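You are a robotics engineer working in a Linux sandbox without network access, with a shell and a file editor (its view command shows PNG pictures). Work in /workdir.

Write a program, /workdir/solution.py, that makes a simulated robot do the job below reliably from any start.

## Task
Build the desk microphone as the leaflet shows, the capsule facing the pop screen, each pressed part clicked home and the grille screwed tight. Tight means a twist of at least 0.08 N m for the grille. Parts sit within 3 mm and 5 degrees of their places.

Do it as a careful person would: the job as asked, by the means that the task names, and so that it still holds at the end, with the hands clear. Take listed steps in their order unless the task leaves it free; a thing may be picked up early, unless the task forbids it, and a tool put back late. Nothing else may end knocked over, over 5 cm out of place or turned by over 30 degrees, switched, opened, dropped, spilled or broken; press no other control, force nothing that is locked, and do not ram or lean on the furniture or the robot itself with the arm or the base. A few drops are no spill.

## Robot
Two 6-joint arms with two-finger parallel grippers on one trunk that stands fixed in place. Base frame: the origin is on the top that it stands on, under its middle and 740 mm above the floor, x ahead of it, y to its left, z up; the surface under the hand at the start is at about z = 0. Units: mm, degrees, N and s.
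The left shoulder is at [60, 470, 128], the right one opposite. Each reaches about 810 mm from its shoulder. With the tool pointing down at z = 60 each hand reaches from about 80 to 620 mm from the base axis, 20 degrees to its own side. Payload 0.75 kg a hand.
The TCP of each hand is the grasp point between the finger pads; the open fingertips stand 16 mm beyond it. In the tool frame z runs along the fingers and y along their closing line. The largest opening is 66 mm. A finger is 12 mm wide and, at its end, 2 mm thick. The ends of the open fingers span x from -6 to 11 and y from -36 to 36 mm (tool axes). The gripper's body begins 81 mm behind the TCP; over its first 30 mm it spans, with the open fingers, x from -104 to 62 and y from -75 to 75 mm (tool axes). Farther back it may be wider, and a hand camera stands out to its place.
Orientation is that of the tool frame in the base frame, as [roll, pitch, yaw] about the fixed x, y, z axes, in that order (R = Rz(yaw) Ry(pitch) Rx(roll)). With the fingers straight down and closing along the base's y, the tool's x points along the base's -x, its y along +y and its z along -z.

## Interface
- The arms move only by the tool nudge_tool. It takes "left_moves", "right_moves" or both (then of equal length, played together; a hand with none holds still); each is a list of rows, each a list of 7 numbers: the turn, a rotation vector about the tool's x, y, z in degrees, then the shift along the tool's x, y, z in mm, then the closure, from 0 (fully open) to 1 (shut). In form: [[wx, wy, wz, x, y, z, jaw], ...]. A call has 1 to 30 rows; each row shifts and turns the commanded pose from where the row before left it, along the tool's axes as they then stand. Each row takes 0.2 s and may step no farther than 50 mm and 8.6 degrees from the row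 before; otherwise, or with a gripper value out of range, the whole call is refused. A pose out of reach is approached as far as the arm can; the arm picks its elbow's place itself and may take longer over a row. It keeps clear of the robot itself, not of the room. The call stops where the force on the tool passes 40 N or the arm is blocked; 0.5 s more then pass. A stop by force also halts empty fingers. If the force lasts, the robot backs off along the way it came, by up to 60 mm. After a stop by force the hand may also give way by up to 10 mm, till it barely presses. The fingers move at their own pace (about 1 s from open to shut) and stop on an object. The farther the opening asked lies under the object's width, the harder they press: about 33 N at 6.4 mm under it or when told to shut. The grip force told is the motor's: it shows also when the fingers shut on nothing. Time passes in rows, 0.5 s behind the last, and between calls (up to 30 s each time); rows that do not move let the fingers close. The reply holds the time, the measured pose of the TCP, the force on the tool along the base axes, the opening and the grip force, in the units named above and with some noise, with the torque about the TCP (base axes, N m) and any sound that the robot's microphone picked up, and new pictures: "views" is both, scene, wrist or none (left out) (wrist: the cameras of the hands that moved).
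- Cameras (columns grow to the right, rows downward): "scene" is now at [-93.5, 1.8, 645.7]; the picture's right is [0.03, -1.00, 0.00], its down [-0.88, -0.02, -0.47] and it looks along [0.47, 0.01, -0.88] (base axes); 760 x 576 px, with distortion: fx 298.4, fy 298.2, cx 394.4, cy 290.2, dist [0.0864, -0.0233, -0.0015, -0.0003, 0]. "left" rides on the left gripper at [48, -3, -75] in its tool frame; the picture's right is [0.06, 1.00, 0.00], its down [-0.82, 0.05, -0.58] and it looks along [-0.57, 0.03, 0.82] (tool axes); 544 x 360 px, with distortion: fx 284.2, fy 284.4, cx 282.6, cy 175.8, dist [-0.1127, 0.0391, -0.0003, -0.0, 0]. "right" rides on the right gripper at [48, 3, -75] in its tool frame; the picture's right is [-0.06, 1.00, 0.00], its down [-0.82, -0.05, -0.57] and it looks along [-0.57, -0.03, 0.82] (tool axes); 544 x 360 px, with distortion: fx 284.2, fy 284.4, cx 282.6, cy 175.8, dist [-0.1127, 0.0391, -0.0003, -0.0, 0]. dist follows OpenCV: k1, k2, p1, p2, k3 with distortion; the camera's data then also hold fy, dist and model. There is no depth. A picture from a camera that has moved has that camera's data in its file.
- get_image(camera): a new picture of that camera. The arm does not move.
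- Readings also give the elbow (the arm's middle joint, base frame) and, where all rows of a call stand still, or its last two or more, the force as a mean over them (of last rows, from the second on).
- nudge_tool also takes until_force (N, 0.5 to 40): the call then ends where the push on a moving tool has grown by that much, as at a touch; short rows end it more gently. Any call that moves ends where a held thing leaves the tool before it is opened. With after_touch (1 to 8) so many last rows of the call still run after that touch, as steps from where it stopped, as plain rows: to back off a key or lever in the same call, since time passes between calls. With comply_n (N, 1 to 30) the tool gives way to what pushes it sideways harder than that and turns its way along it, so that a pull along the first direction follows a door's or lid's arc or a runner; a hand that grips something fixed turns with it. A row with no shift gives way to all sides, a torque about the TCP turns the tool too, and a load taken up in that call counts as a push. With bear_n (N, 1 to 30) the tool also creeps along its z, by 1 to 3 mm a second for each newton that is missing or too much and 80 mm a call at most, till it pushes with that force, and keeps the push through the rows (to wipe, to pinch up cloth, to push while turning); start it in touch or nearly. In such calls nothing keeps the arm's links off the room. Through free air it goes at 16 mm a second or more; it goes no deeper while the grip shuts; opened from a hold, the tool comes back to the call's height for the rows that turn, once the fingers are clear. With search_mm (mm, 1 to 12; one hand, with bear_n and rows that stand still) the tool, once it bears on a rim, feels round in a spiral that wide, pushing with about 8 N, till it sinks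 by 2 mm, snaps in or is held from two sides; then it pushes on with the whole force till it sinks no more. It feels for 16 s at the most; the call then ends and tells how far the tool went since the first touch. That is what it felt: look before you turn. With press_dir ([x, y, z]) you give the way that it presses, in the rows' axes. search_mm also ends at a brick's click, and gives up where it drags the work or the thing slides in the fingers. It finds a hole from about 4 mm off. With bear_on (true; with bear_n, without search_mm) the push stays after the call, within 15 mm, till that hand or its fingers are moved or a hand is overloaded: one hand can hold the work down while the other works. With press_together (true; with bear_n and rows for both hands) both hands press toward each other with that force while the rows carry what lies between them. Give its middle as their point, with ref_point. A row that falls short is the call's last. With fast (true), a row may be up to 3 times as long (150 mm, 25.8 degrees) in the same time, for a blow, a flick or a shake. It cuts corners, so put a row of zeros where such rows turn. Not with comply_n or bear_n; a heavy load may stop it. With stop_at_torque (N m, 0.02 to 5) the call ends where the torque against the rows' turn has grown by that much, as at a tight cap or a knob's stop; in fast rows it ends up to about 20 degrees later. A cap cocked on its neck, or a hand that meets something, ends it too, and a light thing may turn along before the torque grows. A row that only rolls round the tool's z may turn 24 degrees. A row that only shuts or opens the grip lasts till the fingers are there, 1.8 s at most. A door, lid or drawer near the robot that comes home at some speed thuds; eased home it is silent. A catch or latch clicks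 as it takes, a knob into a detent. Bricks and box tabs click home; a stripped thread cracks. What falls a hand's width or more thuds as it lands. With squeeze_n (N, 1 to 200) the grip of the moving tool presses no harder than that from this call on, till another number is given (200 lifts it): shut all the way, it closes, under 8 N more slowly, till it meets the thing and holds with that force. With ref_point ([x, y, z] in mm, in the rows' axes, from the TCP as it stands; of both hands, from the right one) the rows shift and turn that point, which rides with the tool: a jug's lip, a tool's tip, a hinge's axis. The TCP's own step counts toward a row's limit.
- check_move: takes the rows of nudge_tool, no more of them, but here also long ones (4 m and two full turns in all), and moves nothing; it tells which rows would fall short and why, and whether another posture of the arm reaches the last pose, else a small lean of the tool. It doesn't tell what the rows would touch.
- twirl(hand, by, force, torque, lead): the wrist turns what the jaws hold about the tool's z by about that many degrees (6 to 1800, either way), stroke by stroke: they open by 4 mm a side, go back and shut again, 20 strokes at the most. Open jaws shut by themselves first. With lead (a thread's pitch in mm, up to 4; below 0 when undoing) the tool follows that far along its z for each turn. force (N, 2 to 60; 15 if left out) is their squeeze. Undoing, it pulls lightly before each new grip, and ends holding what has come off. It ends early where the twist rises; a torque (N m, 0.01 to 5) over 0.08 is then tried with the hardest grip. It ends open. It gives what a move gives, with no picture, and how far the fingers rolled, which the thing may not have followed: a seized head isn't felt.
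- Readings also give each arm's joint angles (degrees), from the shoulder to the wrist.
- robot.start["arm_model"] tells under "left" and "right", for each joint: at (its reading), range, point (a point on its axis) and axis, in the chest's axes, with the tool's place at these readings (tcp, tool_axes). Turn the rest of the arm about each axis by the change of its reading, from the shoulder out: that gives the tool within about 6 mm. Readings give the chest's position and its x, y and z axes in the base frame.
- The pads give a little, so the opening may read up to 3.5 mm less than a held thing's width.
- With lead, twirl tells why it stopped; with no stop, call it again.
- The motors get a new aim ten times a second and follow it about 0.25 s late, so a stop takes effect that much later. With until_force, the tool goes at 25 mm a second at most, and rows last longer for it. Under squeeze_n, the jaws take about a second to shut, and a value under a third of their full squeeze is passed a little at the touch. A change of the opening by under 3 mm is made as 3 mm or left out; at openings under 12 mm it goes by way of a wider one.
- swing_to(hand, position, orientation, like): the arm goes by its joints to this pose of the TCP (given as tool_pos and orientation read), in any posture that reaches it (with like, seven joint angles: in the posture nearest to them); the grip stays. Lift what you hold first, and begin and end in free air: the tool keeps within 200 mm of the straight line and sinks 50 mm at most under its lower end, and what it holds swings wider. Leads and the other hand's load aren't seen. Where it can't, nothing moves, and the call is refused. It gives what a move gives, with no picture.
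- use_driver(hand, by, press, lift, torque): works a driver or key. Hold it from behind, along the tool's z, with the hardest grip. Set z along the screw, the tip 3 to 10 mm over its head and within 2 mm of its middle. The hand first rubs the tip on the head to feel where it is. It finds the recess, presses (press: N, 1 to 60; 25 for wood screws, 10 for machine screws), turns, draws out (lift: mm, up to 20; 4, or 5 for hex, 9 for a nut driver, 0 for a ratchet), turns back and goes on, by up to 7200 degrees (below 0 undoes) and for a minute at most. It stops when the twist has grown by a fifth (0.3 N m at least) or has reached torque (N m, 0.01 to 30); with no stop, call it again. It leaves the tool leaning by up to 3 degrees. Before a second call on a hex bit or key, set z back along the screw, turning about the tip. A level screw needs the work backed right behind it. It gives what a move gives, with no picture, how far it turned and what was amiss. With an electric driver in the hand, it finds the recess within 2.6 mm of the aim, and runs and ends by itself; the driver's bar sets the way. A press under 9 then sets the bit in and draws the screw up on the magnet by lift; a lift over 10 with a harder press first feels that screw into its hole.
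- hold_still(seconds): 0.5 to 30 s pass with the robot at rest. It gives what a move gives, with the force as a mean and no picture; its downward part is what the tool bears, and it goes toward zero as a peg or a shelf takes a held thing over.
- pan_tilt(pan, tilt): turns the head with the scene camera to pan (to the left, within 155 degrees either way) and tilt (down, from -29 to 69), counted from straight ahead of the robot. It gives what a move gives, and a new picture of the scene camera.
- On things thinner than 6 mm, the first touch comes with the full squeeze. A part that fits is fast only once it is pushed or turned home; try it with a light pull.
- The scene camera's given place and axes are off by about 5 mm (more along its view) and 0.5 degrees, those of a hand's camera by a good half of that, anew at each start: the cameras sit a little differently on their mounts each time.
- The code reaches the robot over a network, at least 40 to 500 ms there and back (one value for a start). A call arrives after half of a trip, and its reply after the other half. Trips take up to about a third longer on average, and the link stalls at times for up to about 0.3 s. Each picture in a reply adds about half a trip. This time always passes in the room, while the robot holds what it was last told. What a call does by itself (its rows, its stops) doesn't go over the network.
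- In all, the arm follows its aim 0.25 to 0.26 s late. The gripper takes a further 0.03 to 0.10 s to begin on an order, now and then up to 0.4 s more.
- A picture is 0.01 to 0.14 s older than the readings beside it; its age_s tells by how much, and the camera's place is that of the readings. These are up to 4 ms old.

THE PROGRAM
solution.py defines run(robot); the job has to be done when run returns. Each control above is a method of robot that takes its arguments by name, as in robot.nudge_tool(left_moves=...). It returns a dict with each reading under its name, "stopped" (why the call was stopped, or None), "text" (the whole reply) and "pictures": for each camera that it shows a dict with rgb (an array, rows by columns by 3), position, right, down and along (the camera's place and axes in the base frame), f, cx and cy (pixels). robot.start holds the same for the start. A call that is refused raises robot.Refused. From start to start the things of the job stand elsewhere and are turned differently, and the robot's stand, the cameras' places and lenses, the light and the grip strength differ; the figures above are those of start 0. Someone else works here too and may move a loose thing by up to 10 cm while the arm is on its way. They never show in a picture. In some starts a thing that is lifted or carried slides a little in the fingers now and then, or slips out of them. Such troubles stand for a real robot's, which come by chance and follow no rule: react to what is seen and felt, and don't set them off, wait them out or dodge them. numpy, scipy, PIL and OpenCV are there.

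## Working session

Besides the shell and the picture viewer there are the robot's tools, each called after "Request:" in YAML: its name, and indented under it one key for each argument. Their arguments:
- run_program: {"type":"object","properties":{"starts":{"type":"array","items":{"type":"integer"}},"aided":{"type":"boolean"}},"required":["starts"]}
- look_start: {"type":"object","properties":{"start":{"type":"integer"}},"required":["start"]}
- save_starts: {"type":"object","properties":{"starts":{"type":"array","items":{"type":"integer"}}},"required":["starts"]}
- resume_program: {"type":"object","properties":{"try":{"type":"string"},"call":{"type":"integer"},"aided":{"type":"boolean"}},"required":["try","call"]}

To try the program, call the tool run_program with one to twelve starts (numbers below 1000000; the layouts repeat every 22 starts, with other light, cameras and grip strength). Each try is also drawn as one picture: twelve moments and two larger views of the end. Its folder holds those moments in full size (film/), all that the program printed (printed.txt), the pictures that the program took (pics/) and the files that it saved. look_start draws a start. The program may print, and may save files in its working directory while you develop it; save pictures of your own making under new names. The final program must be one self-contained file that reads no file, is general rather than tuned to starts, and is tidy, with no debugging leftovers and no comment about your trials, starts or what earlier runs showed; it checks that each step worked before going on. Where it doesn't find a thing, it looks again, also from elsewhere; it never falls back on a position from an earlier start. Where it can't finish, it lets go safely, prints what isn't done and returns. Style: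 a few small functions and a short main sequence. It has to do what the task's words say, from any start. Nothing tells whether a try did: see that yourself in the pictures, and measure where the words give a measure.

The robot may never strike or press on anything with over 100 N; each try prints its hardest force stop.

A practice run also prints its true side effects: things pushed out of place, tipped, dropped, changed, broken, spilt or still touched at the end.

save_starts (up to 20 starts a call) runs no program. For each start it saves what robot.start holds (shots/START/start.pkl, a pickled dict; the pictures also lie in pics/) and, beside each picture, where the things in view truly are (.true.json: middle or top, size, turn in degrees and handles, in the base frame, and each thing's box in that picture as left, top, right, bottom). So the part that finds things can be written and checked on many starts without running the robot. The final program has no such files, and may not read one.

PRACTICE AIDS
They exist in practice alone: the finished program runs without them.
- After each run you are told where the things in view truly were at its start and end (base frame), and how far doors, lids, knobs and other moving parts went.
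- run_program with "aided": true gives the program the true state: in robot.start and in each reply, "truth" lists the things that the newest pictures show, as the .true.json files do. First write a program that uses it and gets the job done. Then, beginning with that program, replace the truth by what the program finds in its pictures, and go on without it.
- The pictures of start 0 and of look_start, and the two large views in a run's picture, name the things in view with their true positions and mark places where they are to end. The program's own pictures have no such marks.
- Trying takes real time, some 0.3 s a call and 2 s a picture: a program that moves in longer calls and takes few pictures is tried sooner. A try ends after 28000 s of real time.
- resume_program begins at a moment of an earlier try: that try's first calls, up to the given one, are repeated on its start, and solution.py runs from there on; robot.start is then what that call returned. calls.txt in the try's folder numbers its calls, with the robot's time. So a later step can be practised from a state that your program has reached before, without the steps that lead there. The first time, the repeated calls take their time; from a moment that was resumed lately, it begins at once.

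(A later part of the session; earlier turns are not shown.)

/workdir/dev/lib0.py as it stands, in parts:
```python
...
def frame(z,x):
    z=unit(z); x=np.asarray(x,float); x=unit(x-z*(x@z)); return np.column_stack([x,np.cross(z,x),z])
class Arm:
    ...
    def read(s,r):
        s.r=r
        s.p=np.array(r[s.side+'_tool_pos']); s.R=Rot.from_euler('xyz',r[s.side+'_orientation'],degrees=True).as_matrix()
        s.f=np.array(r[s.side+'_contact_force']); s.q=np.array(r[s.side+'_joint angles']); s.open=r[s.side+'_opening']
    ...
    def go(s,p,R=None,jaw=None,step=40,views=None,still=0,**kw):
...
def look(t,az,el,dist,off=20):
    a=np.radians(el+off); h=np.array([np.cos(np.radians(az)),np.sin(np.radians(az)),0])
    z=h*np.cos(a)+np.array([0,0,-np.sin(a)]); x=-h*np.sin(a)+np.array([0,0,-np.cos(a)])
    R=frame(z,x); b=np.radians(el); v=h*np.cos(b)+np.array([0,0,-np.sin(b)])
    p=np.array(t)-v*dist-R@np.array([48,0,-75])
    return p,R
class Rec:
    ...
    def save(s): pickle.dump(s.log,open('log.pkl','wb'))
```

View /workdir/tmp/a.png

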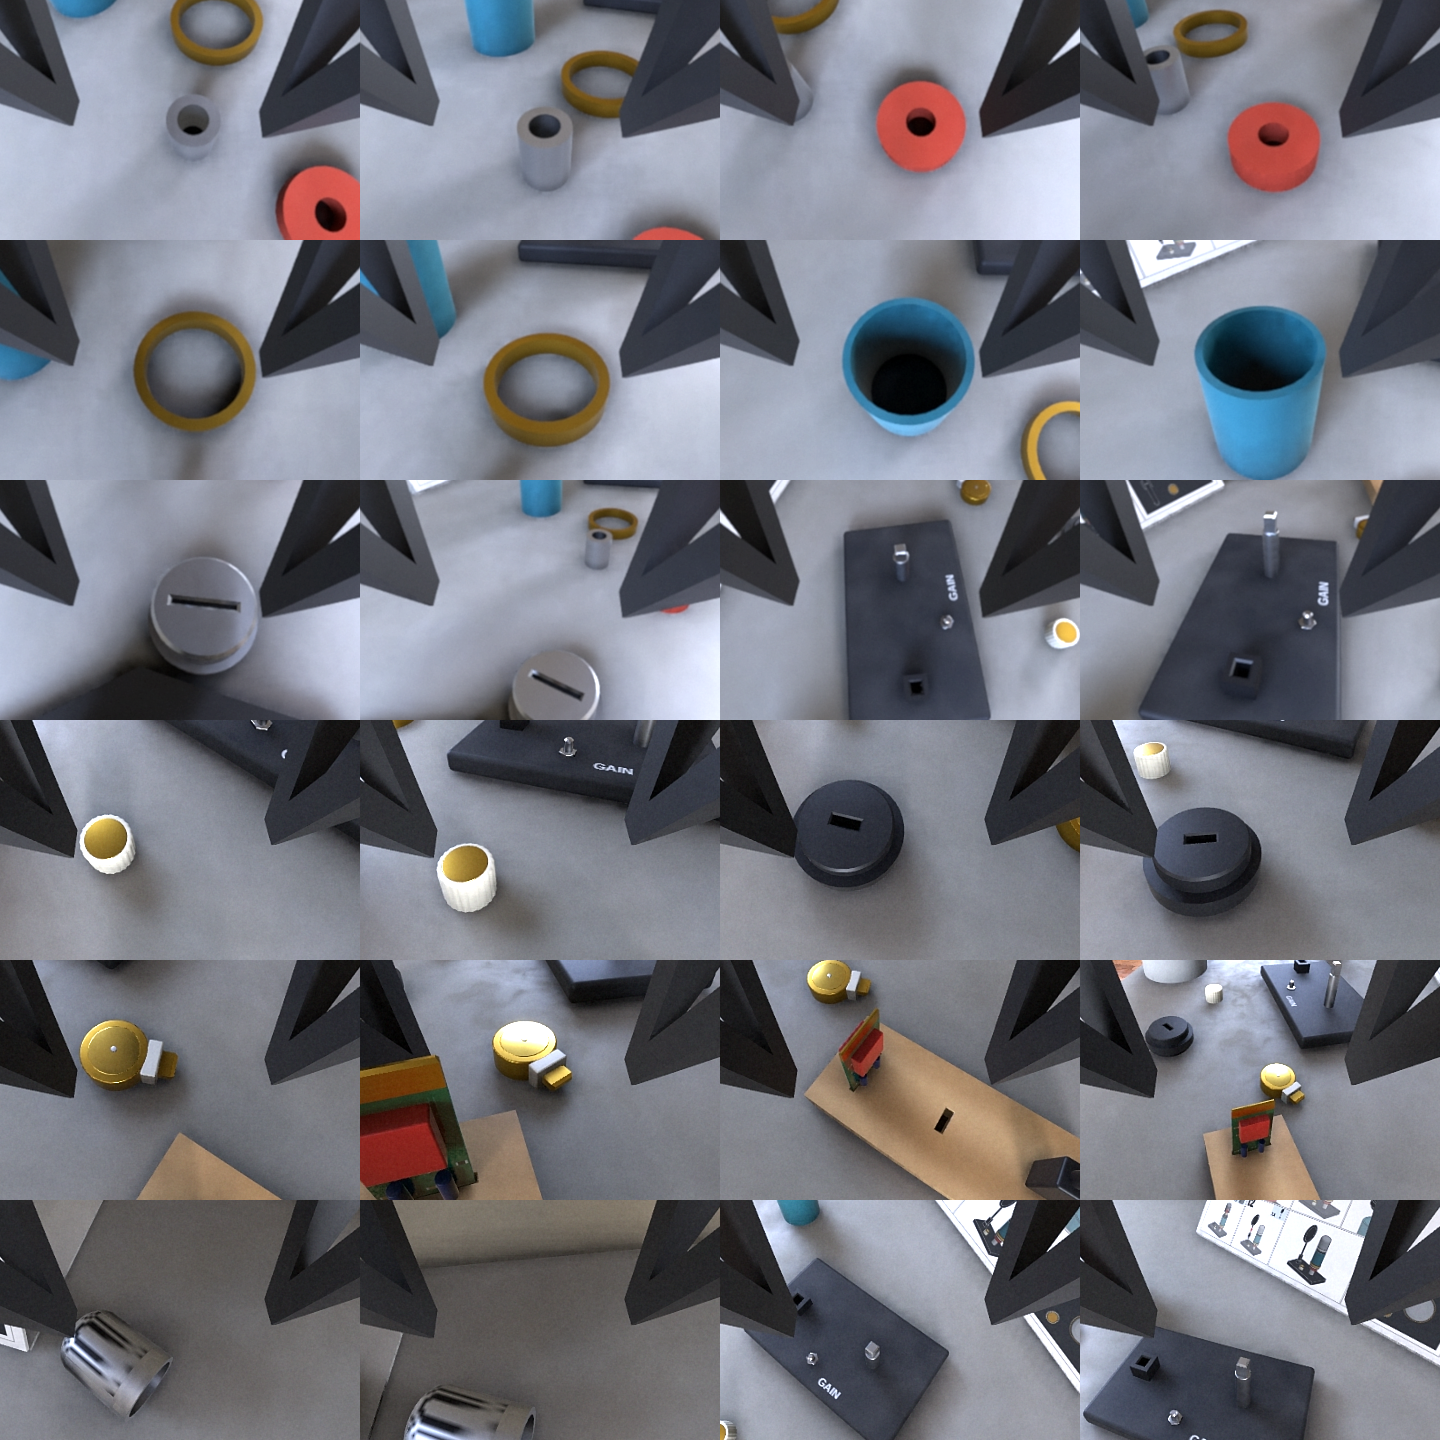

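```bash
cd /workdir; python3 - <<'E'
import pickle
L=pickle.load(open('runs/006_start2/log.pkl','rb'))
print([k for k in L[5][2]])
for i,(n,k,r) in enumerate(L):
    ex=[l for l in r['text'].split('\n') if not l.startswith(('time','left_','right_','chest','head','left joints','right joints','truth'))]
    if ex or r['stopped']: print(i,r['stopped'],[e[:400] for e in ex])
E
grep -v "^\[{" runs/006_start2/printed.txt | sed -n 28,42p
```

```text
['stopped', 'text', 'time', 'left_tool_pos', 'left_orientation', 'left_contact_force', 'left_moment', 'left_opening', 'left_grasp_force', 'left_joint angles', 'left_elbow', 'right_tool_pos', 'right_orientation', 'right_contact_force', 'right_moment', 'right_opening', 'right_grasp_force', 'right_joint angles', 'right_elbow', "left joints allow a turn about the tool's z of", 'chest position', 'chest axes', 'head pan, tilt', 'truth', 'pictures']
30 None ["left hand out of reach, approached as far as the arm can: row 2 (row 2: the arm would meet the robot's body; short by 20.0 mm and 0.0 degrees)"]
34 None ['left hand out of reach, approached as far as the arm can: row 1 (row 1: joint 5 at its end (1 is at the shoulder); short by 20.0 mm and 0.0 degrees)']
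39 None ['right hand out of reach, approached as far as the arm can: row 9 (row 9: joint 5 at its end (1 is at the shoulder); short by 21.0 mm and 5.0 degrees)']
61 stopped in row 3 (right hand): the force on the tool passed its limit at 47 N (the readings are from after the stop); the commanded pose is now the measured one ['stops so far: 1, the hardest at 47 N', 'stopped in row 3 (right hand): the force on the tool passed its limit at 47 N (the readings are from after the stop); the commanded pose is now the measured one']
62 None ['stops so far: 1, the hardest at 47 N']
63 None ['stops so far: 1, the hardest at 47 N']
64 None ['stops so far: 1, the hardest at 47 N']
65 None ['stops so far: 1, the hardest at 47 N']
66 None ['stops so far: 1, the hardest at 47 N']
67 None ['stops so far: 1, the hardest at 47 N']
68 None ['stops so far: 1, the hardest at 47 N']
69 None ['stops so far: 1, the hardest at 47 N']
70 None ['stops so far: 1, the hardest at 47 N']
71 None ['stops so far: 1, the hardest at 47 N']
72 None ['stops so far: 1, the hardest at 47 N']
73 None ['stops so far: 1, the hardest at 47 N']
74 None ['stops so far: 1, the hardest at 47 N']
75 None ['stops so far: 1, the hardest at 47 N']
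left t 41.8 err [ 0.6  2.2 -5.2] [ 0.4 -0.6  0.1] f [ 0.2 -0.9 -1.7] q [ 79.1 -37.4   0.  142.3   0.3  81.5   9.2]
left t 43.3 err [-0.6 -1.3  0.4] [-0.1 -0.3  0.2] f [-0.8 -1.8  0.8] q [110.7 -57.3   0.  147.4 -16.2  81.3  62. ]
left t 44.5 err [-0.3 -0.1 55.6] [-1.1 -0.6  0.2] f [0.8 0.4 1.1] q [111.9 -57.4   0.  156.2 -17.5  72.5  66.1]
left t 45.7 err [-0.6  1.2 48.1] [-0.3 -1.1  0.3] f [ 0.6  0.8 -0.7] q [113.1 -57.5   0.  142.3 -17.1  87.1  62.9]
left t 48.6 err [-0.6  1.5 52.8] [ 0.3 -0.4  0. ] f [-1.8  5.  -1.3] q [ 72.6  43.3   0.   28.1  -0.3 114.9   2.5]
left t 49.5 err [ 0.8 -2.6 44.1] [ 1.2 -0.2 -0.1] f [ 1.6 -5.4  0.9] q [ 72.6  44.2   0.   30.2  -0.3 112.7   2.4]
left t 50.7 err [ 0.   1.  -6.2] [ 0.4 -0.4  0. ] f [-0.4  3.2  0.3] q [ 72.5  47.9   0.   16.9  -0.2 121.4   2.4]
left t 52.4 err [  1.1  -2.5 -15.5] [ 1.5  0.2 -0.1] f [ 1.1 -4.3  0.3] q [79.3 13.1  0.  78.9 -9.2 73.9 30.4]
left t 53.7 err [-0.3  1.4  0. ] [-0.4 -0.5 -0.2] f [0.4 0.  1.3] q [ 79.5  14.1   0.   94.5 -11.   55.7  34.2]
left t 55.2 err [  0.5   1.9 -23.2] [ 1.9 -0.1  0.1] f [ 0.5  0.2 -1.5] q [79.5 12.9  0.  84.6 -9.9 68.8 31.8]
left t 57.7 err [ -0.5  -2.  -13.4] [ 0.6  0.4 -0. ] f [ 0.3 -0.3 -2. ] q [ 38.2 -11.3   0.   81.4  -0.2 110.7  38.1]
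right t 60.2 err [ 13.  -18.8   2.4] [ 0.8 -1.  -5. ] f [-0.7 -5.2 -4.5] q [ 82.9  16.6   0.   42.8   1.2 125.5  18.5]
right t 62.5 err [ 16.2 -12.7   7. ] [ 1.2 -0.9 -4.6] f [ 0.3 -0.1  1.5] q [ 82.5  16.6   0.  102.    1.   65.9  16.7]
right t 63.8 err [ 15.1 -17.3 -12.7] [-0.9 -0.7 -4.4] f [-0.3 -0.1 -1.4] q [82.6 12.6  0.  95.6  1.  78.4 16.7]
right t 65.3 err [ 14.9 -13.4  -6.4] [-0.6 -0.6 -4.8] f [0.5 4.2 0.4] q [ 91.5  -2.1   0.  110.8 -15.5  60.3  52.6]
```

```bash
cd /workdir; cat > dev/kin.py <<'E'
import numpy as np
from scipy.spatial.transform import Rotation as Rot
np.set_printoptions(precision=2, suppress=True, linewidth=200)
def rz(a):
    c,s=np.cos(np.radians(a)),np.sin(np.radians(a)); return np.array([[c,-s,0],[s,c,0],[0,0,1]])
def ry(a):
    c,s=np.cos(np.radians(a)),np.sin(np.radians(a)); return np.array([[c,0,s],[0,1,0],[-s,0,c]])
SG={'left':-1,'right':1}
def fk(side,q,G=(60,300,300,199.8,128)):
    s=SG[side]; A=rz(s*q[0]); B=A@ry(q[1]+q[2])
    W=np.array([60,-470*s,G[4]])+A@ry(q[1])@[G[0],0,G[1]]+B[:,2]*G[2]
    R=B@rz(s*q[3])@ry(q[4])@rz(s*q[5])
    return W+R[:,2]*G[3],R
def ik(side,p,R,like,G=(60,300,300,199.8,128)):
    s=SG[side]; w=p-R[:,2]*G[3]-[60,-470*s,G[4]]
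    q1=s*np.degrees(np.arctan2(w[1],w[0])); r=np.hypot(w[0],w[1]); d=np.hypot(r,w[2]); a=np.hypot(G[0],G[1]); b=G[2]
    el=np.degrees(np.arccos(np.clip((d*d-a*a-b*b)/(2*a*b),-1,1)))
    up=np.degrees(np.arctan2(r,w[2])-np.arccos(np.clip((d*d+a*a-b*b)/(2*a*d),-1,1)))
    off=np.degrees(np.arctan2(G[0],G[1])); q2=up-off; q3=el+off
    M=(rz(s*q1)@ry(q2+q3)).T@R
    best=None
    for sg in (1,-1):
        q5=sg*np.degrees(np.arccos(np.clip(M[2,2],-1,1)))
        q4=s*np.degrees(np.arctan2(sg*M[1,2],sg*M[0,2])); q6=s*np.degrees(np.arctan2(sg*M[2,1],-sg*M[2,0]))
        q=np.array([q1,q2,q3,q4,q5,q6])
        if best is None or np.abs(q-like).sum()<np.abs(best-like).sum(): best=q
    return best
def rd(r,side):
    return np.array(r[side+'_tool_pos']),Rot.from_euler('xyz',r[side+'_orientation'],degrees=True).as_matrix(),np.delete(r[side+'_joint angles'],2)
E
python3 - <<'E'
import sys; sys.path.insert(0,'dev')
from kin import *
import pickle
from scipy.optimize import least_squares
L=pickle.load(open('runs/006_start2/log.pkl','rb'))
D=[(s,)+rd(r,s) for n,k,r in L for s in SG]
f=lambda G: np.concatenate([fk(s,q,G)[0]-p for s,p,R,q in D])
o=least_squares(f,[60,300,300,200,128]); print(o.x,o.fun.std())
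print(np.std([ik(s,p,R,q,o.x)-q for s,p,R,q in D],0))
cp,cR,q0=rd(L[0][2],'left')
for i,(n,k,r) in enumerate(L[:30]):
    if 'left_moves' in k:
        for row in k['left_moves']:
            cp=cp+cR@row[3:6]; cR=cR@Rot.from_rotvec(row[:3],degrees=True).as_matrix()
        p,R,q=rd(r,'left'); qm=ik('left',p,R,q,o.x); qc=ik('left',cp,cR,q,o.x)
        print(i,'cmd-meas',qc-qm,'move',np.round(qm-q0),np.array(r['left_contact_force'])); q0=qm
for n,k,r in L[1:38:4]: print(r['time'],r['right_tool_pos'],r['right_orientation'],r['right_joint angles'],r['right_contact_force'])
E
```

```text
[ 59.65 300.   299.95 199.75 128.03] 0.22077183400087744
[0.05 0.04 0.05 0.05 0.06 0.06]
2 cmd-meas [-0.27 -0.73  0.13  0.52  0.38 -0.56] move [ 25. -11.  14.   1.   3. -34.] [ 1.7 -2.1  1.4]
3 cmd-meas [-0.44  0.98  0.08  0.46 -0.13 -0.69] move [  0.   7.  43.   0. -51.  -1.] [0.5 0.  1.5]
4 cmd-meas [-0.29 -0.65 -0.95  0.36  0.69 -0.34] move [-0. -6. -8. -0. 16.  0.] [ 0.1 -0.7 -1. ]
5 cmd-meas [-0.42 -0.74  0.17  0.73 -0.22 -0.96] move [ 13. -16.  12. -17. -13.  40.] [ 0.7 -2.5  0.8]
6 cmd-meas [-0.61  0.68  0.28  1.38 -0.51 -1.7 ] move [  0.   9.  12.  -7. -22.  10.] [ 0.3 -0.3  1.2]
7 cmd-meas [-0.36 -0.91 -0.68  1.04  0.46 -1.07] move [-0. -8. -9.  6. 17. -9.] [ 1.1  0.1 -1.5]
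8 cmd-meas [-0.33  0.86 -0.82  0.85  0.54 -0.69] move [  1.   9. -15.  16.  21. -46.] [-0.2  1.9 -1.5]
9 cmd-meas [-0.25  0.65  0.46  0.72 -0.28 -0.55] move [ -0.  10.  11.   0. -21.  -1.] [-1.   0.4  0.2]
10 cmd-meas [-0.2  -0.91 -0.86  0.7   0.88 -0.27] move [-0. -7. -7. -0. 16.  0.] [-0.1 -0.7 -1.3]
11 cmd-meas [-0.12 -0.81  0.26  0.45 -0.37 -0.25] move [ 12. -18.  11. -14. -12.  37.] [ 0.5 -3.3  0.6]
12 cmd-meas [-0.11  0.53  0.57  0.66 -0.63 -0.22] move [ -0.  11.  14.  -7. -25.  10.] [0.  0.3 1. ]
13 cmd-meas [ 0.1  -0.8  -0.98  0.92  0.76 -0.41] move [-0. -9. -8.  6. 18. -8.] [ 0.3  0.  -1.4]
14 cmd-meas [-0.61  0.88 -1.03  0.79  0.78 -0.94] move [-24.  29. -37.  14.  26. -41.] [-1.2  3.1 -0.6]
15 cmd-meas [-0.14  0.72  0.53  0.39 -0.58 -0.33] move [ -0.   8.  10.   0. -18.  -1.] [ 0.2 -0.8  1.9]
16 cmd-meas [-0.02 -1.34 -0.48  0.48  0.38 -0.22] move [-0. -5. -7. -0. 14.  0.] [ 0.   0.1 -1.6]
17 cmd-meas [-0.02 -0.96  0.36  0.31 -0.31  0.1 ] move [  7. -18.  15. -12. -19.  32.] [-0.1 -2.6  0.8]
18 cmd-meas [-0.3   0.76  0.59  0.74 -0.9  -0.85] move [  0.  10.  12.  -6. -22.   9.] [-0.7 -0.3  1.1]
19 cmd-meas [-0.08 -1.06 -0.64  0.94  0.37 -0.85] move [-0. -7. -7.  5. 16. -6.] [ 0.9 -0.7 -1.7]
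20 cmd-meas [-0.35  0.89 -0.87  0.35  0.68 -0.7 ] move [-21.  17. -29.  13.  31. -38.] [-1.6  2.6 -0.7]
21 cmd-meas [-0.32  0.71  0.51  0.28 -0.32 -0.61] move [ -0.   5.   7.   0. -12.  -0.] [ 0.6 -0.7  1.4]
22 cmd-meas [-0.21 -1.13 -0.63  0.31  0.45 -0.63] move [-0. -3. -8. -0. 14.  0.] [ 0.8  0.2 -2. ]
23 cmd-meas [-0.08 -1.09  0.51  0.07 -0.47 -0.19] move [  5. -17.  20.  -9. -26.  29.] [ 0.9 -2.8  0.1]
24 cmd-meas [-0.16  0.69  0.62  0.18 -0.54 -0.1 ] move [  0.   5.  10.  -3. -16.   4.] [ 0.1 -0.3  1.9]
25 cmd-meas [-0.06 -0.95 -0.62  0.5   0.35 -0.63] move [-0. -5. -8.  2. 15. -3.] [ 0.7  0.3 -1.7]
26 cmd-meas [-0.09 -0.5   0.25  0.63  0.85 -0.82] move [ 13. -30.  20.  10.  30. -21.] [ 0.5 -1.6 -0.1]
27 cmd-meas [-0.57  0.94  0.52  0.58 -0.32 -1.06] move [  0.   8.  16.   0. -25.  -0.] [-0.1  0.3  0.7]
28 cmd-meas [-0.46 -0.08 -0.99  0.6   0.78 -0.73] move [ -0.  -8. -10.  -0.  19.   0.] [ 0.2 -0.9 -1.7]
29 cmd-meas [-0.98 -0.45  0.13  0.54 -0.02 -1.19] move [ 31. -20.   5. -17.  -0.  53.] [-0.8 -1.8  0.8]
2.1 [302.9, -298.1, 347.6] [-179.8, -0.6, -180.0] [35.1, -7.0, 0.0, 74.6, 0.3, 113.0, 35.2] [2.4, 1.7, 2.7]
9.4 [302.2, -300.3, 347.8] [-179.8, -0.8, 179.9] [34.8, -7.3, 0.0, 74.9, 0.3, 113.2, 35.0] [1.2, 1.8, 1.2]
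15.4 [301.7, -300.8, 348.0] [-179.8, -0.8, 179.9] [34.8, -7.4, 0.0, 75.0, 0.3, 113.3, 35.0] [1.9, 1.7, 0.6]
21.0 [301.2, -301.3, 348.3] [-179.8, -0.8, 179.9] [34.8, -7.5, 0.0, 75.0, 0.4, 113.3, 35.0] [1.1, 0.9, 1.6]
26.6 [300.9, -301.6, 348.7] [-179.8, -0.8, 179.9] [34.8, -7.6, 0.0, 75.0, 0.4, 113.3, 35.0] [1.0, 0.8, 0.1]
31.9 [300.7, -301.8, 349.0] [-179.9, -0.7, 179.9] [34.8, -7.7, 0.0, 75.0, 0.4, 113.3, 35.0] [2.0, 0.4, -0.2]
37.3 [300.3, -301.9, 349.3] [-179.9, -0.7, 179.9] [34.7, -7.7, 0.0, 75.0, 0.4, 113.3, 34.9] [0.7, 0.0, 0.6]
43.3 [300.0, -302.1, 349.6] [-179.9, -0.7, 179.9] [34.7, -7.8, 0.0, 75.0, 0.4, 113.3, 34.9] [1.3, -0.3, 0.6]
49.5 [300.1, -302.2, 350.1] [180.0, -0.6, 179.9] [34.7, -7.8, 0.0, 75.0, 0.4, 113.3, 34.9] [-0.6, 0.8, -0.4]
55.2 [299.9, -302.3, 350.3] [180.0, -0.6, 179.9] [34.7, -7.9, 0.0, 75.0, 0.4, 113.4, 34.9] [0.8, 0.7, -0.2]
```

```bash
cd /workdir; cat dev/lib0.py dev/kin.py > solution.py; cat >> solution.py <<'E'
LO=np.array([-175,-104,2,-175,-105,-175]);HI=np.array([175,70,178,175,126,175])
def ok(side,p,R,like):
    q=ik(side,p,R,like); p2,R2=fk(side,q)
    return q if np.linalg.norm(p2-p)<1 and (q>LO+4).all() and (q<HI-4).all() and q[2]>22 else None
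def jmove(arm,q,**kw):
    q0=ik(arm.side,arm.cp,arm.cR,np.delete(arm.q,2))
    n=1
    while True:
        P=[fk(arm.side,q0+(q-q0)*k/n) for k in range(n+1)]; P[0]=(arm.cp,arm.cR)
        rows=[list(Rot.from_matrix(a[1].T@b[1]).as_rotvec(degrees=True))+list(a[1].T@(b[0]-a[0]))+[arm.jaw] for a,b in zip(P,P[1:])]
        A=np.array(rows)
        if np.linalg.norm(A[:,:3],axis=1).max()<8.4 and np.linalg.norm(A[:,3:6],axis=1).max()<48: break
        n+=1
    rows=A.tolist()
    while rows:
        r=arm.robot.nudge_tool(**{arm.side+'_moves':rows[:30]},**(kw if len(rows)<=30 else {})); rows=rows[30:]
    arm.read(r); arm.cp,arm.cR=P[-1]
    if 'reach' in r['text'] or r['stopped']: print('!!',[l for l in r['text'].split('\n') if 'reach' in l],r['stopped'])
    return r
def run(robot):
    robot=Rec(robot)
    T={t['name']:t for t in robot.start['truth']}
    c=np.array(T['microphone foot']['centre']); c[2]=15
    scr=np.array(T['pop screen']['centre'])
    rng=np.random.default_rng(int(c[0]))
    L=Arm(robot,'left');Rr=Arm(robot,'right')
    print(robot.check_move(left_moves=[[0,0,0,0,0,-10,0]])['text'])
    for a in (L,Rr):
        a.go([a.cp[0],a.cp[1],330]); jmove(a,np.array([10,-25,90,0,110,10.]))
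    for a in (L,Rr):
        n=0
        az0=np.degrees(np.arctan2(c[1]+470*SG[a.side],c[0]-60))
        jmove(a,np.array([abs(az0),-25,90,0,110,0.]))
        while n<16:
            p,R=look(c,az0+rng.uniform(-75,75),rng.uniform(40,85),rng.uniform(190,290),rng.uniform(15,28))
            R=R@rz(rng.uniform(-15,15))
            q=ok(a.side,p,R,np.delete(a.q,2))
            if q is None or q[4]<25 or abs(q[3])>80: continue
            W=p-200*R[:,2]
            if max(p[0],W[0])>340 or min(W[0],p[0])<110 or p[2]<115: continue
            if min(np.linalg.norm((p-k*R[:,2]-scr)[:2]) for k in (0,100,200))<150 and p[2]<230: continue
            r=jmove(a,q,views='wrist'); n+=1
        jmove(a,np.array([abs(az0),-25,90,0,110,0.])); jmove(a,np.array([10,-25,90,0,110,10.]))
    for k in range(3):
        r=robot.swing_to(hand='left',position=[250+k*2,150,330],orientation=[180,0,180]); L.read(r); print(r['time'],L.p,r['left_orientation'])
    print(r['text'][:1500].split('truth')[0])
    L.cp,L.cR=np.array([254.,150,330]),frame([0,0,-1],[-1,0,0])
    L.go([200,30,400],frame([0,-1,0],[-1,0,0]),views='scene')
    L.go([200,30,400],frame([0,-1,0],[-0.75,0,-0.65]),views='scene')
    L.go([200,30,400],frame([0,-1,0],[-0.65,0,0.75]),views='scene')
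    robot.save()
E
```

```text
(no output)
```

Request:
run_program:
  starts: [2,11,13]
  aided: true

```text
start 2: the program ran to its end; ended at 108 s after 49 calls; force stops 0; side effects: none; picture: runs/007_start2/film.png
truly, at the start (base frame, mm): microphone foot middle [223.0, -43.0, 37.0], turned -64.0 degrees; stem tube middle [130.0, 208.0, 15.0], turned -135.0 degrees; rubber damper middle [66.0, 215.0, 6.0], turned 34.0 degrees; brass band middle [148.0, 142.0, 5.0], turned 110.0 degrees; body sleeve middle [240.0, 150.0, 32.0], turned 99.0 degrees; gain knob middle [91.0, -71.0, 9.0], turned 125.0 degrees; bottom cup middle [83.0, 338.0, 13.0], turned 100.0 degrees; circuit board middle [191.0, -277.0, 37.0], turned -59.0 degrees; capsule deck middle [77.0, -172.0, 12.0], turned 61.0 degrees; capsule middle [202.0, -203.0, 6.0], turned 142.0 degrees; grille middle [420.0, -271.0, 25.0], turned 66.0 degrees; pop screen middle [245.0, -368.0, 109.0], turned -59.0 degrees; microphone leaflet middle [510.0, 9.0, 133.0], turned -91.0 degrees; parts rack middle [219.0, -325.0, 10.0], turned -59.0 degrees
truly, at the end (base frame, mm): microphone foot middle [223.0, -43.0, 37.0], turned -64.0 degrees; stem tube middle [130.0, 208.0, 15.0], turned -135.0 degrees; rubber damper middle [66.0, 215.0, 6.0], turned 34.0 degrees; brass band middle [148.0, 142.0, 5.0], turned 110.0 degrees; body sleeve middle [240.0, 150.0, 32.0], turned 99.0 degrees; gain knob middle [91.0, -71.0, 9.0], turned 125.0 degrees; bottom cup middle [83.0, 338.0, 13.0], turned 100.0 degrees; circuit board middle [191.0, -277.0, 37.0], turned -59.0 degrees; capsule deck middle [77.0, -172.0, 12.0], turned 61.0 degrees; capsule middle [202.0, -203.0, 6.0], turned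 142.0 degrees; grille middle [420.0, -271.0, 25.0], turned 66.0 degrees; pop screen middle [245.0, -368.0, 109.0], turned -59.0 degrees; parts rack middle [219.0, -325.0, 10.0], turned -59.0 degrees; microphone leaflet middle [510.0, 9.0, 133.0], turned -91.0 degrees
every row is in reach
left t 1.1 err [-1.1  1.7  1.7] [-0.3 -0.5  0. ] f [-1.4  2.2 -3. ] q [ 49.2   1.8   0.   67.6  -0.2 110.7  49.1]
right t 4.2 err [ 0.3  0.4 -7.8] [ 1.2 -0.7  0. ] f [-2.1 -4.1 -5.2] q [ 61.1  32.5   0.   22.4   0.1 124.3  60.9]
97.1 [250.3 150.7 325.3] [179.5, -0.6, 179.9]
98.0 [250.8 149.8 325.5] [179.4, -0.5, 179.9]
99.0 [252.5 149.1 325.3] [179.4, -0.5, 179.9]
time: 99.0
left_tool_pos: [252.5, 149.1, 325.3]
left_orientation: [179.4, -0.5, 179.9]
left_contact_force: [-1.7, 2.5, -2.2]
left_moment: [-0.08, -0.05, 0.01]
left_opening: 66.0
left_grasp_force: 0.1
left_joint angles: [59.0, 7.2, 0.0, 62.0, 0.1, 111.6, 58.9]
left_elbow: [110.1, 387.0, 417.8]
right_tool_pos: [270.4, -436.9, 339.6]
right_orientation: [178.0, 5.1, -180.0]
right_contact_force: [0.0, 1.0, 1.2]
right_moment: [-0.01, 0.08, 0.01]
right_opening: 66.0
right_grasp_force: 0.1
right_joint angles: [7.7, -26.8, 0.0, 94.1, 1.4, 107.4, 8.1]
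right_elbow: [-21.0, -481.0, 423.0]
chest position: [-0.0, 0.0, 127.9]
chest axes: [[1.0, 0.0, 0.0], [0.0, 1.0, 0.0], [0.0, 0.0, 1.0]]
head pan, tilt: [-5.9, 63.0]
left t 102.1 err [ 0.9 -0.1 -1.3] [ 0.6 -0.4 -0.3] f [ 1.6 -0.3  1.5] q [ 59.4 -14.8   0.  111.1  99.3  31.3 -11.6]
left t 104.2 err [ 0.6 -1.  -3.1] [ 0.46  0.71 -0.11] f [0.4 0.7 0.3] q [ 59.7 -14.7   0.  111.4 100.2  31.  -52.4]
left t 107.5 err [ 0.9 -0.9 -4.1] [ 0.46 -0.18 -0.03] f [-0.6 -0.3  0.9] q [ 59.7 -14.7   0.  111.6 100.7  31.   36.1]

start 11: the program ran to its end; ended at 102 s after 49 calls; force stops 0; side effects: none; picture: runs/007_start11/film.png
truly, at the start (base frame, mm): microphone foot middle [174.0, -52.0, 37.0], turned -84.0 degrees; stem tube middle [221.0, 83.0, 15.0], turned -8.0 degrees; rubber damper middle [161.0, 225.0, 6.0], turned 34.0 degrees; brass band middle [343.0, 258.0, 5.0], turned 48.0 degrees; body sleeve middle [214.0, 143.0, 32.0], turned 96.0 degrees; gain knob middle [76.0, -116.0, 9.0], turned -167.0 degrees; bottom cup middle [109.0, 122.0, 13.0], turned 59.0 degrees; circuit board middle [298.0, -244.0, 37.0], turned -89.0 degrees; capsule deck middle [306.0, 130.0, 12.0], turned -112.0 degrees; capsule middle [339.0, -114.0, 6.0], turned 12.0 degrees; grille middle [294.0, -19.0, 25.0], turned -37.0 degrees; pop screen middle [301.0, -349.0, 109.0], turned -89.0 degrees; microphone leaflet middle [481.0, -13.0, 133.0], turned -88.0 degrees; parts rack middle [299.0, -299.0, 10.0], turned -89.0 degrees
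truly, at the end (base frame, mm): microphone foot middle [174.0, -52.0, 37.0], turned -84.0 degrees; stem tube middle [221.0, 83.0, 15.0], turned -8.0 degrees; rubber damper middle [161.0, 225.0, 6.0], turned 34.0 degrees; brass band middle [343.0, 258.0, 5.0], turned 48.0 degrees; body sleeve middle [214.0, 143.0, 32.0], turned 96.0 degrees; gain knob middle [76.0, -116.0, 9.0], turned -167.0 degrees; bottom cup middle [109.0, 122.0, 13.0], turned 59.0 degrees; circuit board middle [298.0, -244.0, 37.0], turned -89.0 degrees; capsule deck middle [306.0, 130.0, 12.0], turned -112.0 degrees; capsule middle [339.0, -114.0, 6.0], turned 12.0 degrees; grille middle [294.0, -19.0, 25.0], turned -37.0 degrees; pop screen middle [301.0, -349.0, 109.0], turned -89.0 degrees; parts rack middle [299.0, -299.0, 10.0], turned -89.0 degrees; microphone leaflet middle [481.0, -13.0, 133.0], turned -88.0 degrees
every row is in reach
left t 1.1 err [-2.   3.2  0.5] [-0.2 -0.4  0. ] f [-2.8  3.  -3.9] q [ 49.2   2.2   0.   67.4  -0.1 110.6  49.2]
right t 4.3 err [  5.1   6.8 -30.7] [ 2.5  -1.8   0.02] f [-2.  -2.2 -4.1] q [ 53.6  38.9   0.   15.4  -0.1 123.4  53.5]
92.0 [251.2 151.5 325.8] [179.4, -0.5, -179.8]
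92.8 [251.4 150.6 325.8] [179.4, -0.5, -179.8]
93.7 [253.1 149.8 325.6] [179.4, -0.5, -179.9]
time: 93.7
left_tool_pos: [253.1, 149.8, 325.6]
left_orientation: [179.4, -0.5, -179.9]
left_contact_force: [-2.9, 4.7, -3.7]
left_moment: [-0.1, -0.05, 0.03]
left_opening: 66.0
left_grasp_force: 0.1
left_joint angles: [58.8, 7.2, 0.0, 62.0, 0.1, 111.7, 59.0]
left_elbow: [110.0, 387.0, 418.1]
right_tool_pos: [269.2, -436.8, 316.7]
right_orientation: [178.2, 5.2, -179.7]
right_contact_force: [-1.2, -0.2, -0.7]
right_moment: [-0.02, 0.09, -0.01]
right_opening: 66.0
right_grasp_force: 0.0
right_joint angles: [8.0, -28.5, 0.0, 100.0, 1.1, 103.2, 7.9]
right_elbow: [-30.1, -482.9, 420.0]
chest position: [-0.0, 0.0, 127.9]
chest axes: [[1.0, 0.0, 0.0], [0.0, 1.0, 0.0], [0.0, 0.0, 1.0]]
head pan, tilt: [-5.4, 55.8]
left t 96.7 err [ 0.7 -0.2 -2.9] [ 0.9 -0.1 -0.2] f [ 0.9 -0.8  1.8] q [ 59.5 -14.8   0.  111.1  98.6  31.2 -10.8]
left t 98.7 err [ 1.4 -0.2 -1.7] [0.08 0.11 0.07] f [ 0.9 -0.2  1.6] q [ 59.6 -14.8   0.  111.4 101.   31.  -53.6]
left t 101.8 err [ 0.7 -0.6 -4.9] [ 0.78  0.12 -0.11] f [-0.3  0.4 -0.9] q [ 59.6 -14.7   0.  111.6 100.1  31.   37. ]

start 13: the program ran to its end; ended at 107 s after 49 calls; force stops 0; side effects: none; picture: runs/007_start13/film.png
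truly, at the start (base frame, mm): microphone foot middle [172.0, 7.0, 37.0], turned -29.0 degrees; stem tube middle [88.0, -160.0, 15.0], turned 16.0 degrees; rubber damper middle [149.0, 342.0, 6.0], turned 71.0 degrees; brass band middle [21.0, 179.0, 5.0], turned -28.0 degrees; body sleeve middle [325.0, 25.0, 32.0], turned 172.0 degrees; gain knob middle [323.0, -235.0, 9.0], turned -163.0 degrees; bottom cup middle [141.0, 190.0, 13.0], turned -86.0 degrees; circuit board middle [247.0, -148.0, 37.0], turned -96.0 degrees; capsule deck middle [27.0, -268.0, 12.0], turned 152.0 degrees; capsule middle [345.0, -118.0, 6.0], turned -84.0 degrees; grille middle [377.0, -319.0, 25.0], turned -146.0 degrees; pop screen middle [236.0, -253.0, 109.0], turned -96.0 degrees; microphone leaflet middle [493.0, -42.0, 133.0], turned -88.0 degrees; parts rack middle [241.0, -203.0, 10.0], turned -96.0 degrees
truly, at the end (base frame, mm): microphone foot middle [172.0, -2.0, 37.0], turned -35.0 degrees; stem tube middle [88.0, -160.0, 15.0], turned 16.0 degrees; rubber damper middle [149.0, 342.0, 6.0], turned 71.0 degrees; brass band middle [21.0, 179.0, 5.0], turned -28.0 degrees; body sleeve middle [325.0, 25.0, 32.0], turned 172.0 degrees; gain knob middle [323.0, -235.0, 9.0], turned -163.0 degrees; bottom cup middle [141.0, 190.0, 13.0], turned -86.0 degrees; circuit board middle [247.0, -148.0, 37.0], turned -96.0 degrees; capsule deck middle [27.0, -268.0, 12.0], turned 152.0 degrees; capsule middle [345.0, -118.0, 6.0], turned -84.0 degrees; grille middle [377.0, -319.0, 25.0], turned -146.0 degrees; pop screen middle [236.0, -253.0, 109.0], turned -96.0 degrees; parts rack middle [241.0, -203.0, 10.0], turned -96.0 degrees; microphone leaflet middle [493.0, -42.0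, 133.0], turned -88.0 degrees
every row is in reach
left t 1.0 err [0. 0. 2.] [-0.   0.1  0. ] f [ 1.8 -1.3  1.7] q [ 36.8  -6.2   0.   76.9  -0.1 109.9  36.7]
right t 3.7 err [ -0.6  -1.  -55.9] [ 1.5  -1.2   0.01] f [ 0.1 -1.2  1.5] q [ 54.9  43.    0.   13.2  -0.3 122.7  54.6]
96.9 [250.8 151.  325.2] [179.4, -0.4, -180.0]
97.8 [251.6 149.7 325.4] [179.3, -0.4, -180.0]
98.7 [252.  148.9 325.3] [179.4, -0.4, 179.9]
time: 98.7
left_tool_pos: [252.0, 148.9, 325.3]
left_orientation: [179.4, -0.4, 179.9]
left_contact_force: [-2.3, 2.3, -3.2]
left_moment: [-0.1, -0.02, -0.02]
left_opening: 66.0
left_grasp_force: 0.0
left_joint angles: [59.1, 7.2, 0.0, 62.0, 0.0, 111.6, 59.0]
left_elbow: [109.9, 386.9, 418.1]
right_tool_pos: [269.8, -435.9, 285.4]
right_orientation: [178.1, 5.3, -179.9]
right_contact_force: [-0.7, 0.5, -0.1]
right_moment: [-0.05, 0.01, 0.0]
right_opening: 66.0
right_grasp_force: 0.1
right_joint angles: [8.2, -30.2, 0.0, 107.3, 1.1, 97.3, 8.2]
right_elbow: [-37.9, -484.1, 416.9]
chest position: [-0.1, 0.1, 128.0]
chest axes: [[1.0, 0.0, 0.0], [0.0, 1.0, 0.0], [0.0, 0.0, 1.0]]
head pan, tilt: [4.4, 68.8]
left t 101.8 err [ 0.5  0.4 -1.3] [ 0.7 -0.8 -0.3] f [0.8 0.1 1. ] q [ 59.5 -14.9   0.  111.1  98.9  31.3 -11.6]
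left t 103.8 err [ 0.8  0.1 -2. ] [ 0.15  0.31 -0.17] f [0.3 0.4 1.4] q [ 59.6 -14.8   0.  111.4 100.6  31.2 -53.2]
left t 107.0 err [ 0.8 -0.6 -3.5] [ 0.39  0.02 -0.15] f [ 0.3 -1.   2. ] q [ 59.6 -14.7   0.  111.5 100.7  31.2  36.4]
```

```bash
cd /workdir; cat > dev/util.py <<'E'
import pickle,cv2,numpy as np
def load(run): return pickle.load(open(f'/workdir/runs/{run}/log.pkl','rb'))
def pics(L): return [(i,c,p,r) for i,(n,k,r) in enumerate(L) for c,p in (r.get('pictures') or {}).items()]
def grid(ims,n,name='/workdir/tmp/a.png',rgb=True):
    h=max(i.shape[0] for i in ims); w=max(i.shape[1] for i in ims)
    ims=[cv2.copyMakeBorder(np.ascontiguousarray(i),0,h-i.shape[0],0,w-i.shape[1],cv2.BORDER_CONSTANT) for i in ims]
    while len(ims)%n: ims.append(np.zeros_like(ims[0]))
    im=np.vstack([np.hstack(ims[k:k+n]) for k in range(0,len(ims),n)])
    cv2.imwrite(name,im[:,:,::-1] if rgb else im)
def gam(im,g=0.6): return (255*(im/255.)**g).astype(np.uint8)
E
python3 - <<'E'
import sys; sys.path.insert(0,'dev')
from util import *
P=pics(load('007_start2'))
ims=[gam(p['rgb'][0:360,100:644]) for i,c,p,r in P[-3:]]
ims+=[gam(P[k][2]['rgb']) for k in (3,6,9,12,20,23,26,29,32)]
grid(ims,3)
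E
```

```text
(no output)
```

View /workdir/tmp/a.png

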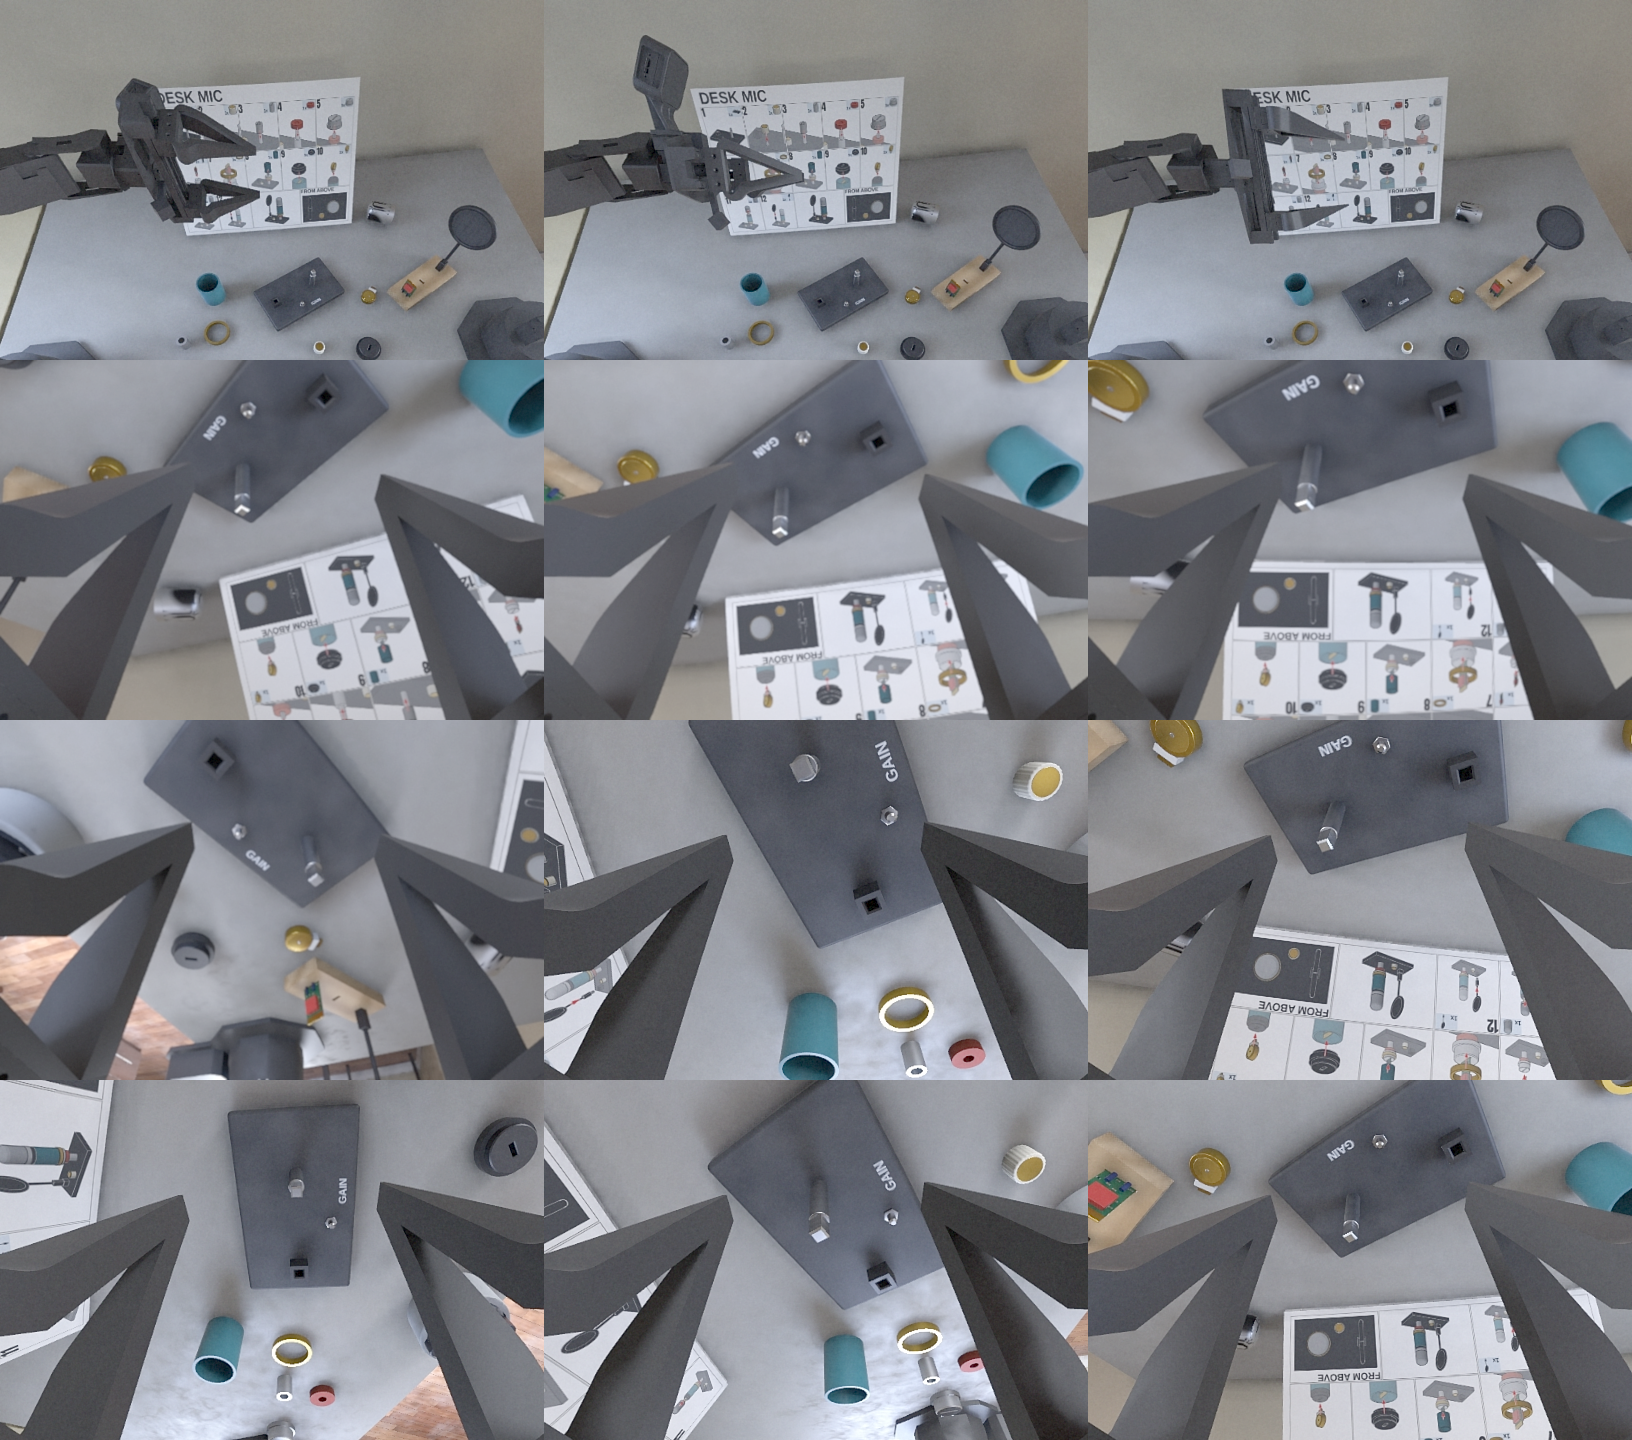

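```bash
cd /workdir; python3 - <<'E'
import sys; sys.path.insert(0,'dev')
from util import *
P=pics(load('007_start2'))
def z(k,x,y,w,h,s): 
    im=gam(P[k][2]['rgb'])[y:y+h,x:x+w]; return cv2.resize(im,None,fx=s,fy=s,interpolation=cv2.INTER_CUBIC)
grid([z(29,160,0,230,240,3.4),z(20,150,0,260,240,3.4)],2)
for k in (29,20): print({a:b for a,b in P[k][2].items() if a!='rgb'})
E
```

```text
{'position': array([ 220.5, -164.5,  195.7]), 'right': array([-0.9883,  0.1487,  0.0336]), 'down': array([0.1335, 0.7378, 0.6617]), 'along': array([ 0.0736,  0.6585, -0.749 ]), 'f': 284.2, 'cx': 282.6, 'cy': 175.8, 'fy': 284.4, 'dist': array([-0.1127,  0.0391, -0.0003, -0.    ,  0.    ]), 'model': 'radial', 'age_s': 0.041}
{'position': array([222.1, -81.4, 199.8]), 'right': array([-1.    ,  0.0013, -0.    ]), 'down': array([0.0011, 0.882 , 0.4712]), 'along': array([ 6.000e-04,  4.712e-01, -8.820e-01]), 'f': 284.2, 'cx': 282.6, 'cy': 175.8, 'fy': 284.4, 'dist': array([-0.1127,  0.0391, -0.0003, -0.    ,  0.    ]), 'model': 'radial', 'age_s': 0.021}
```

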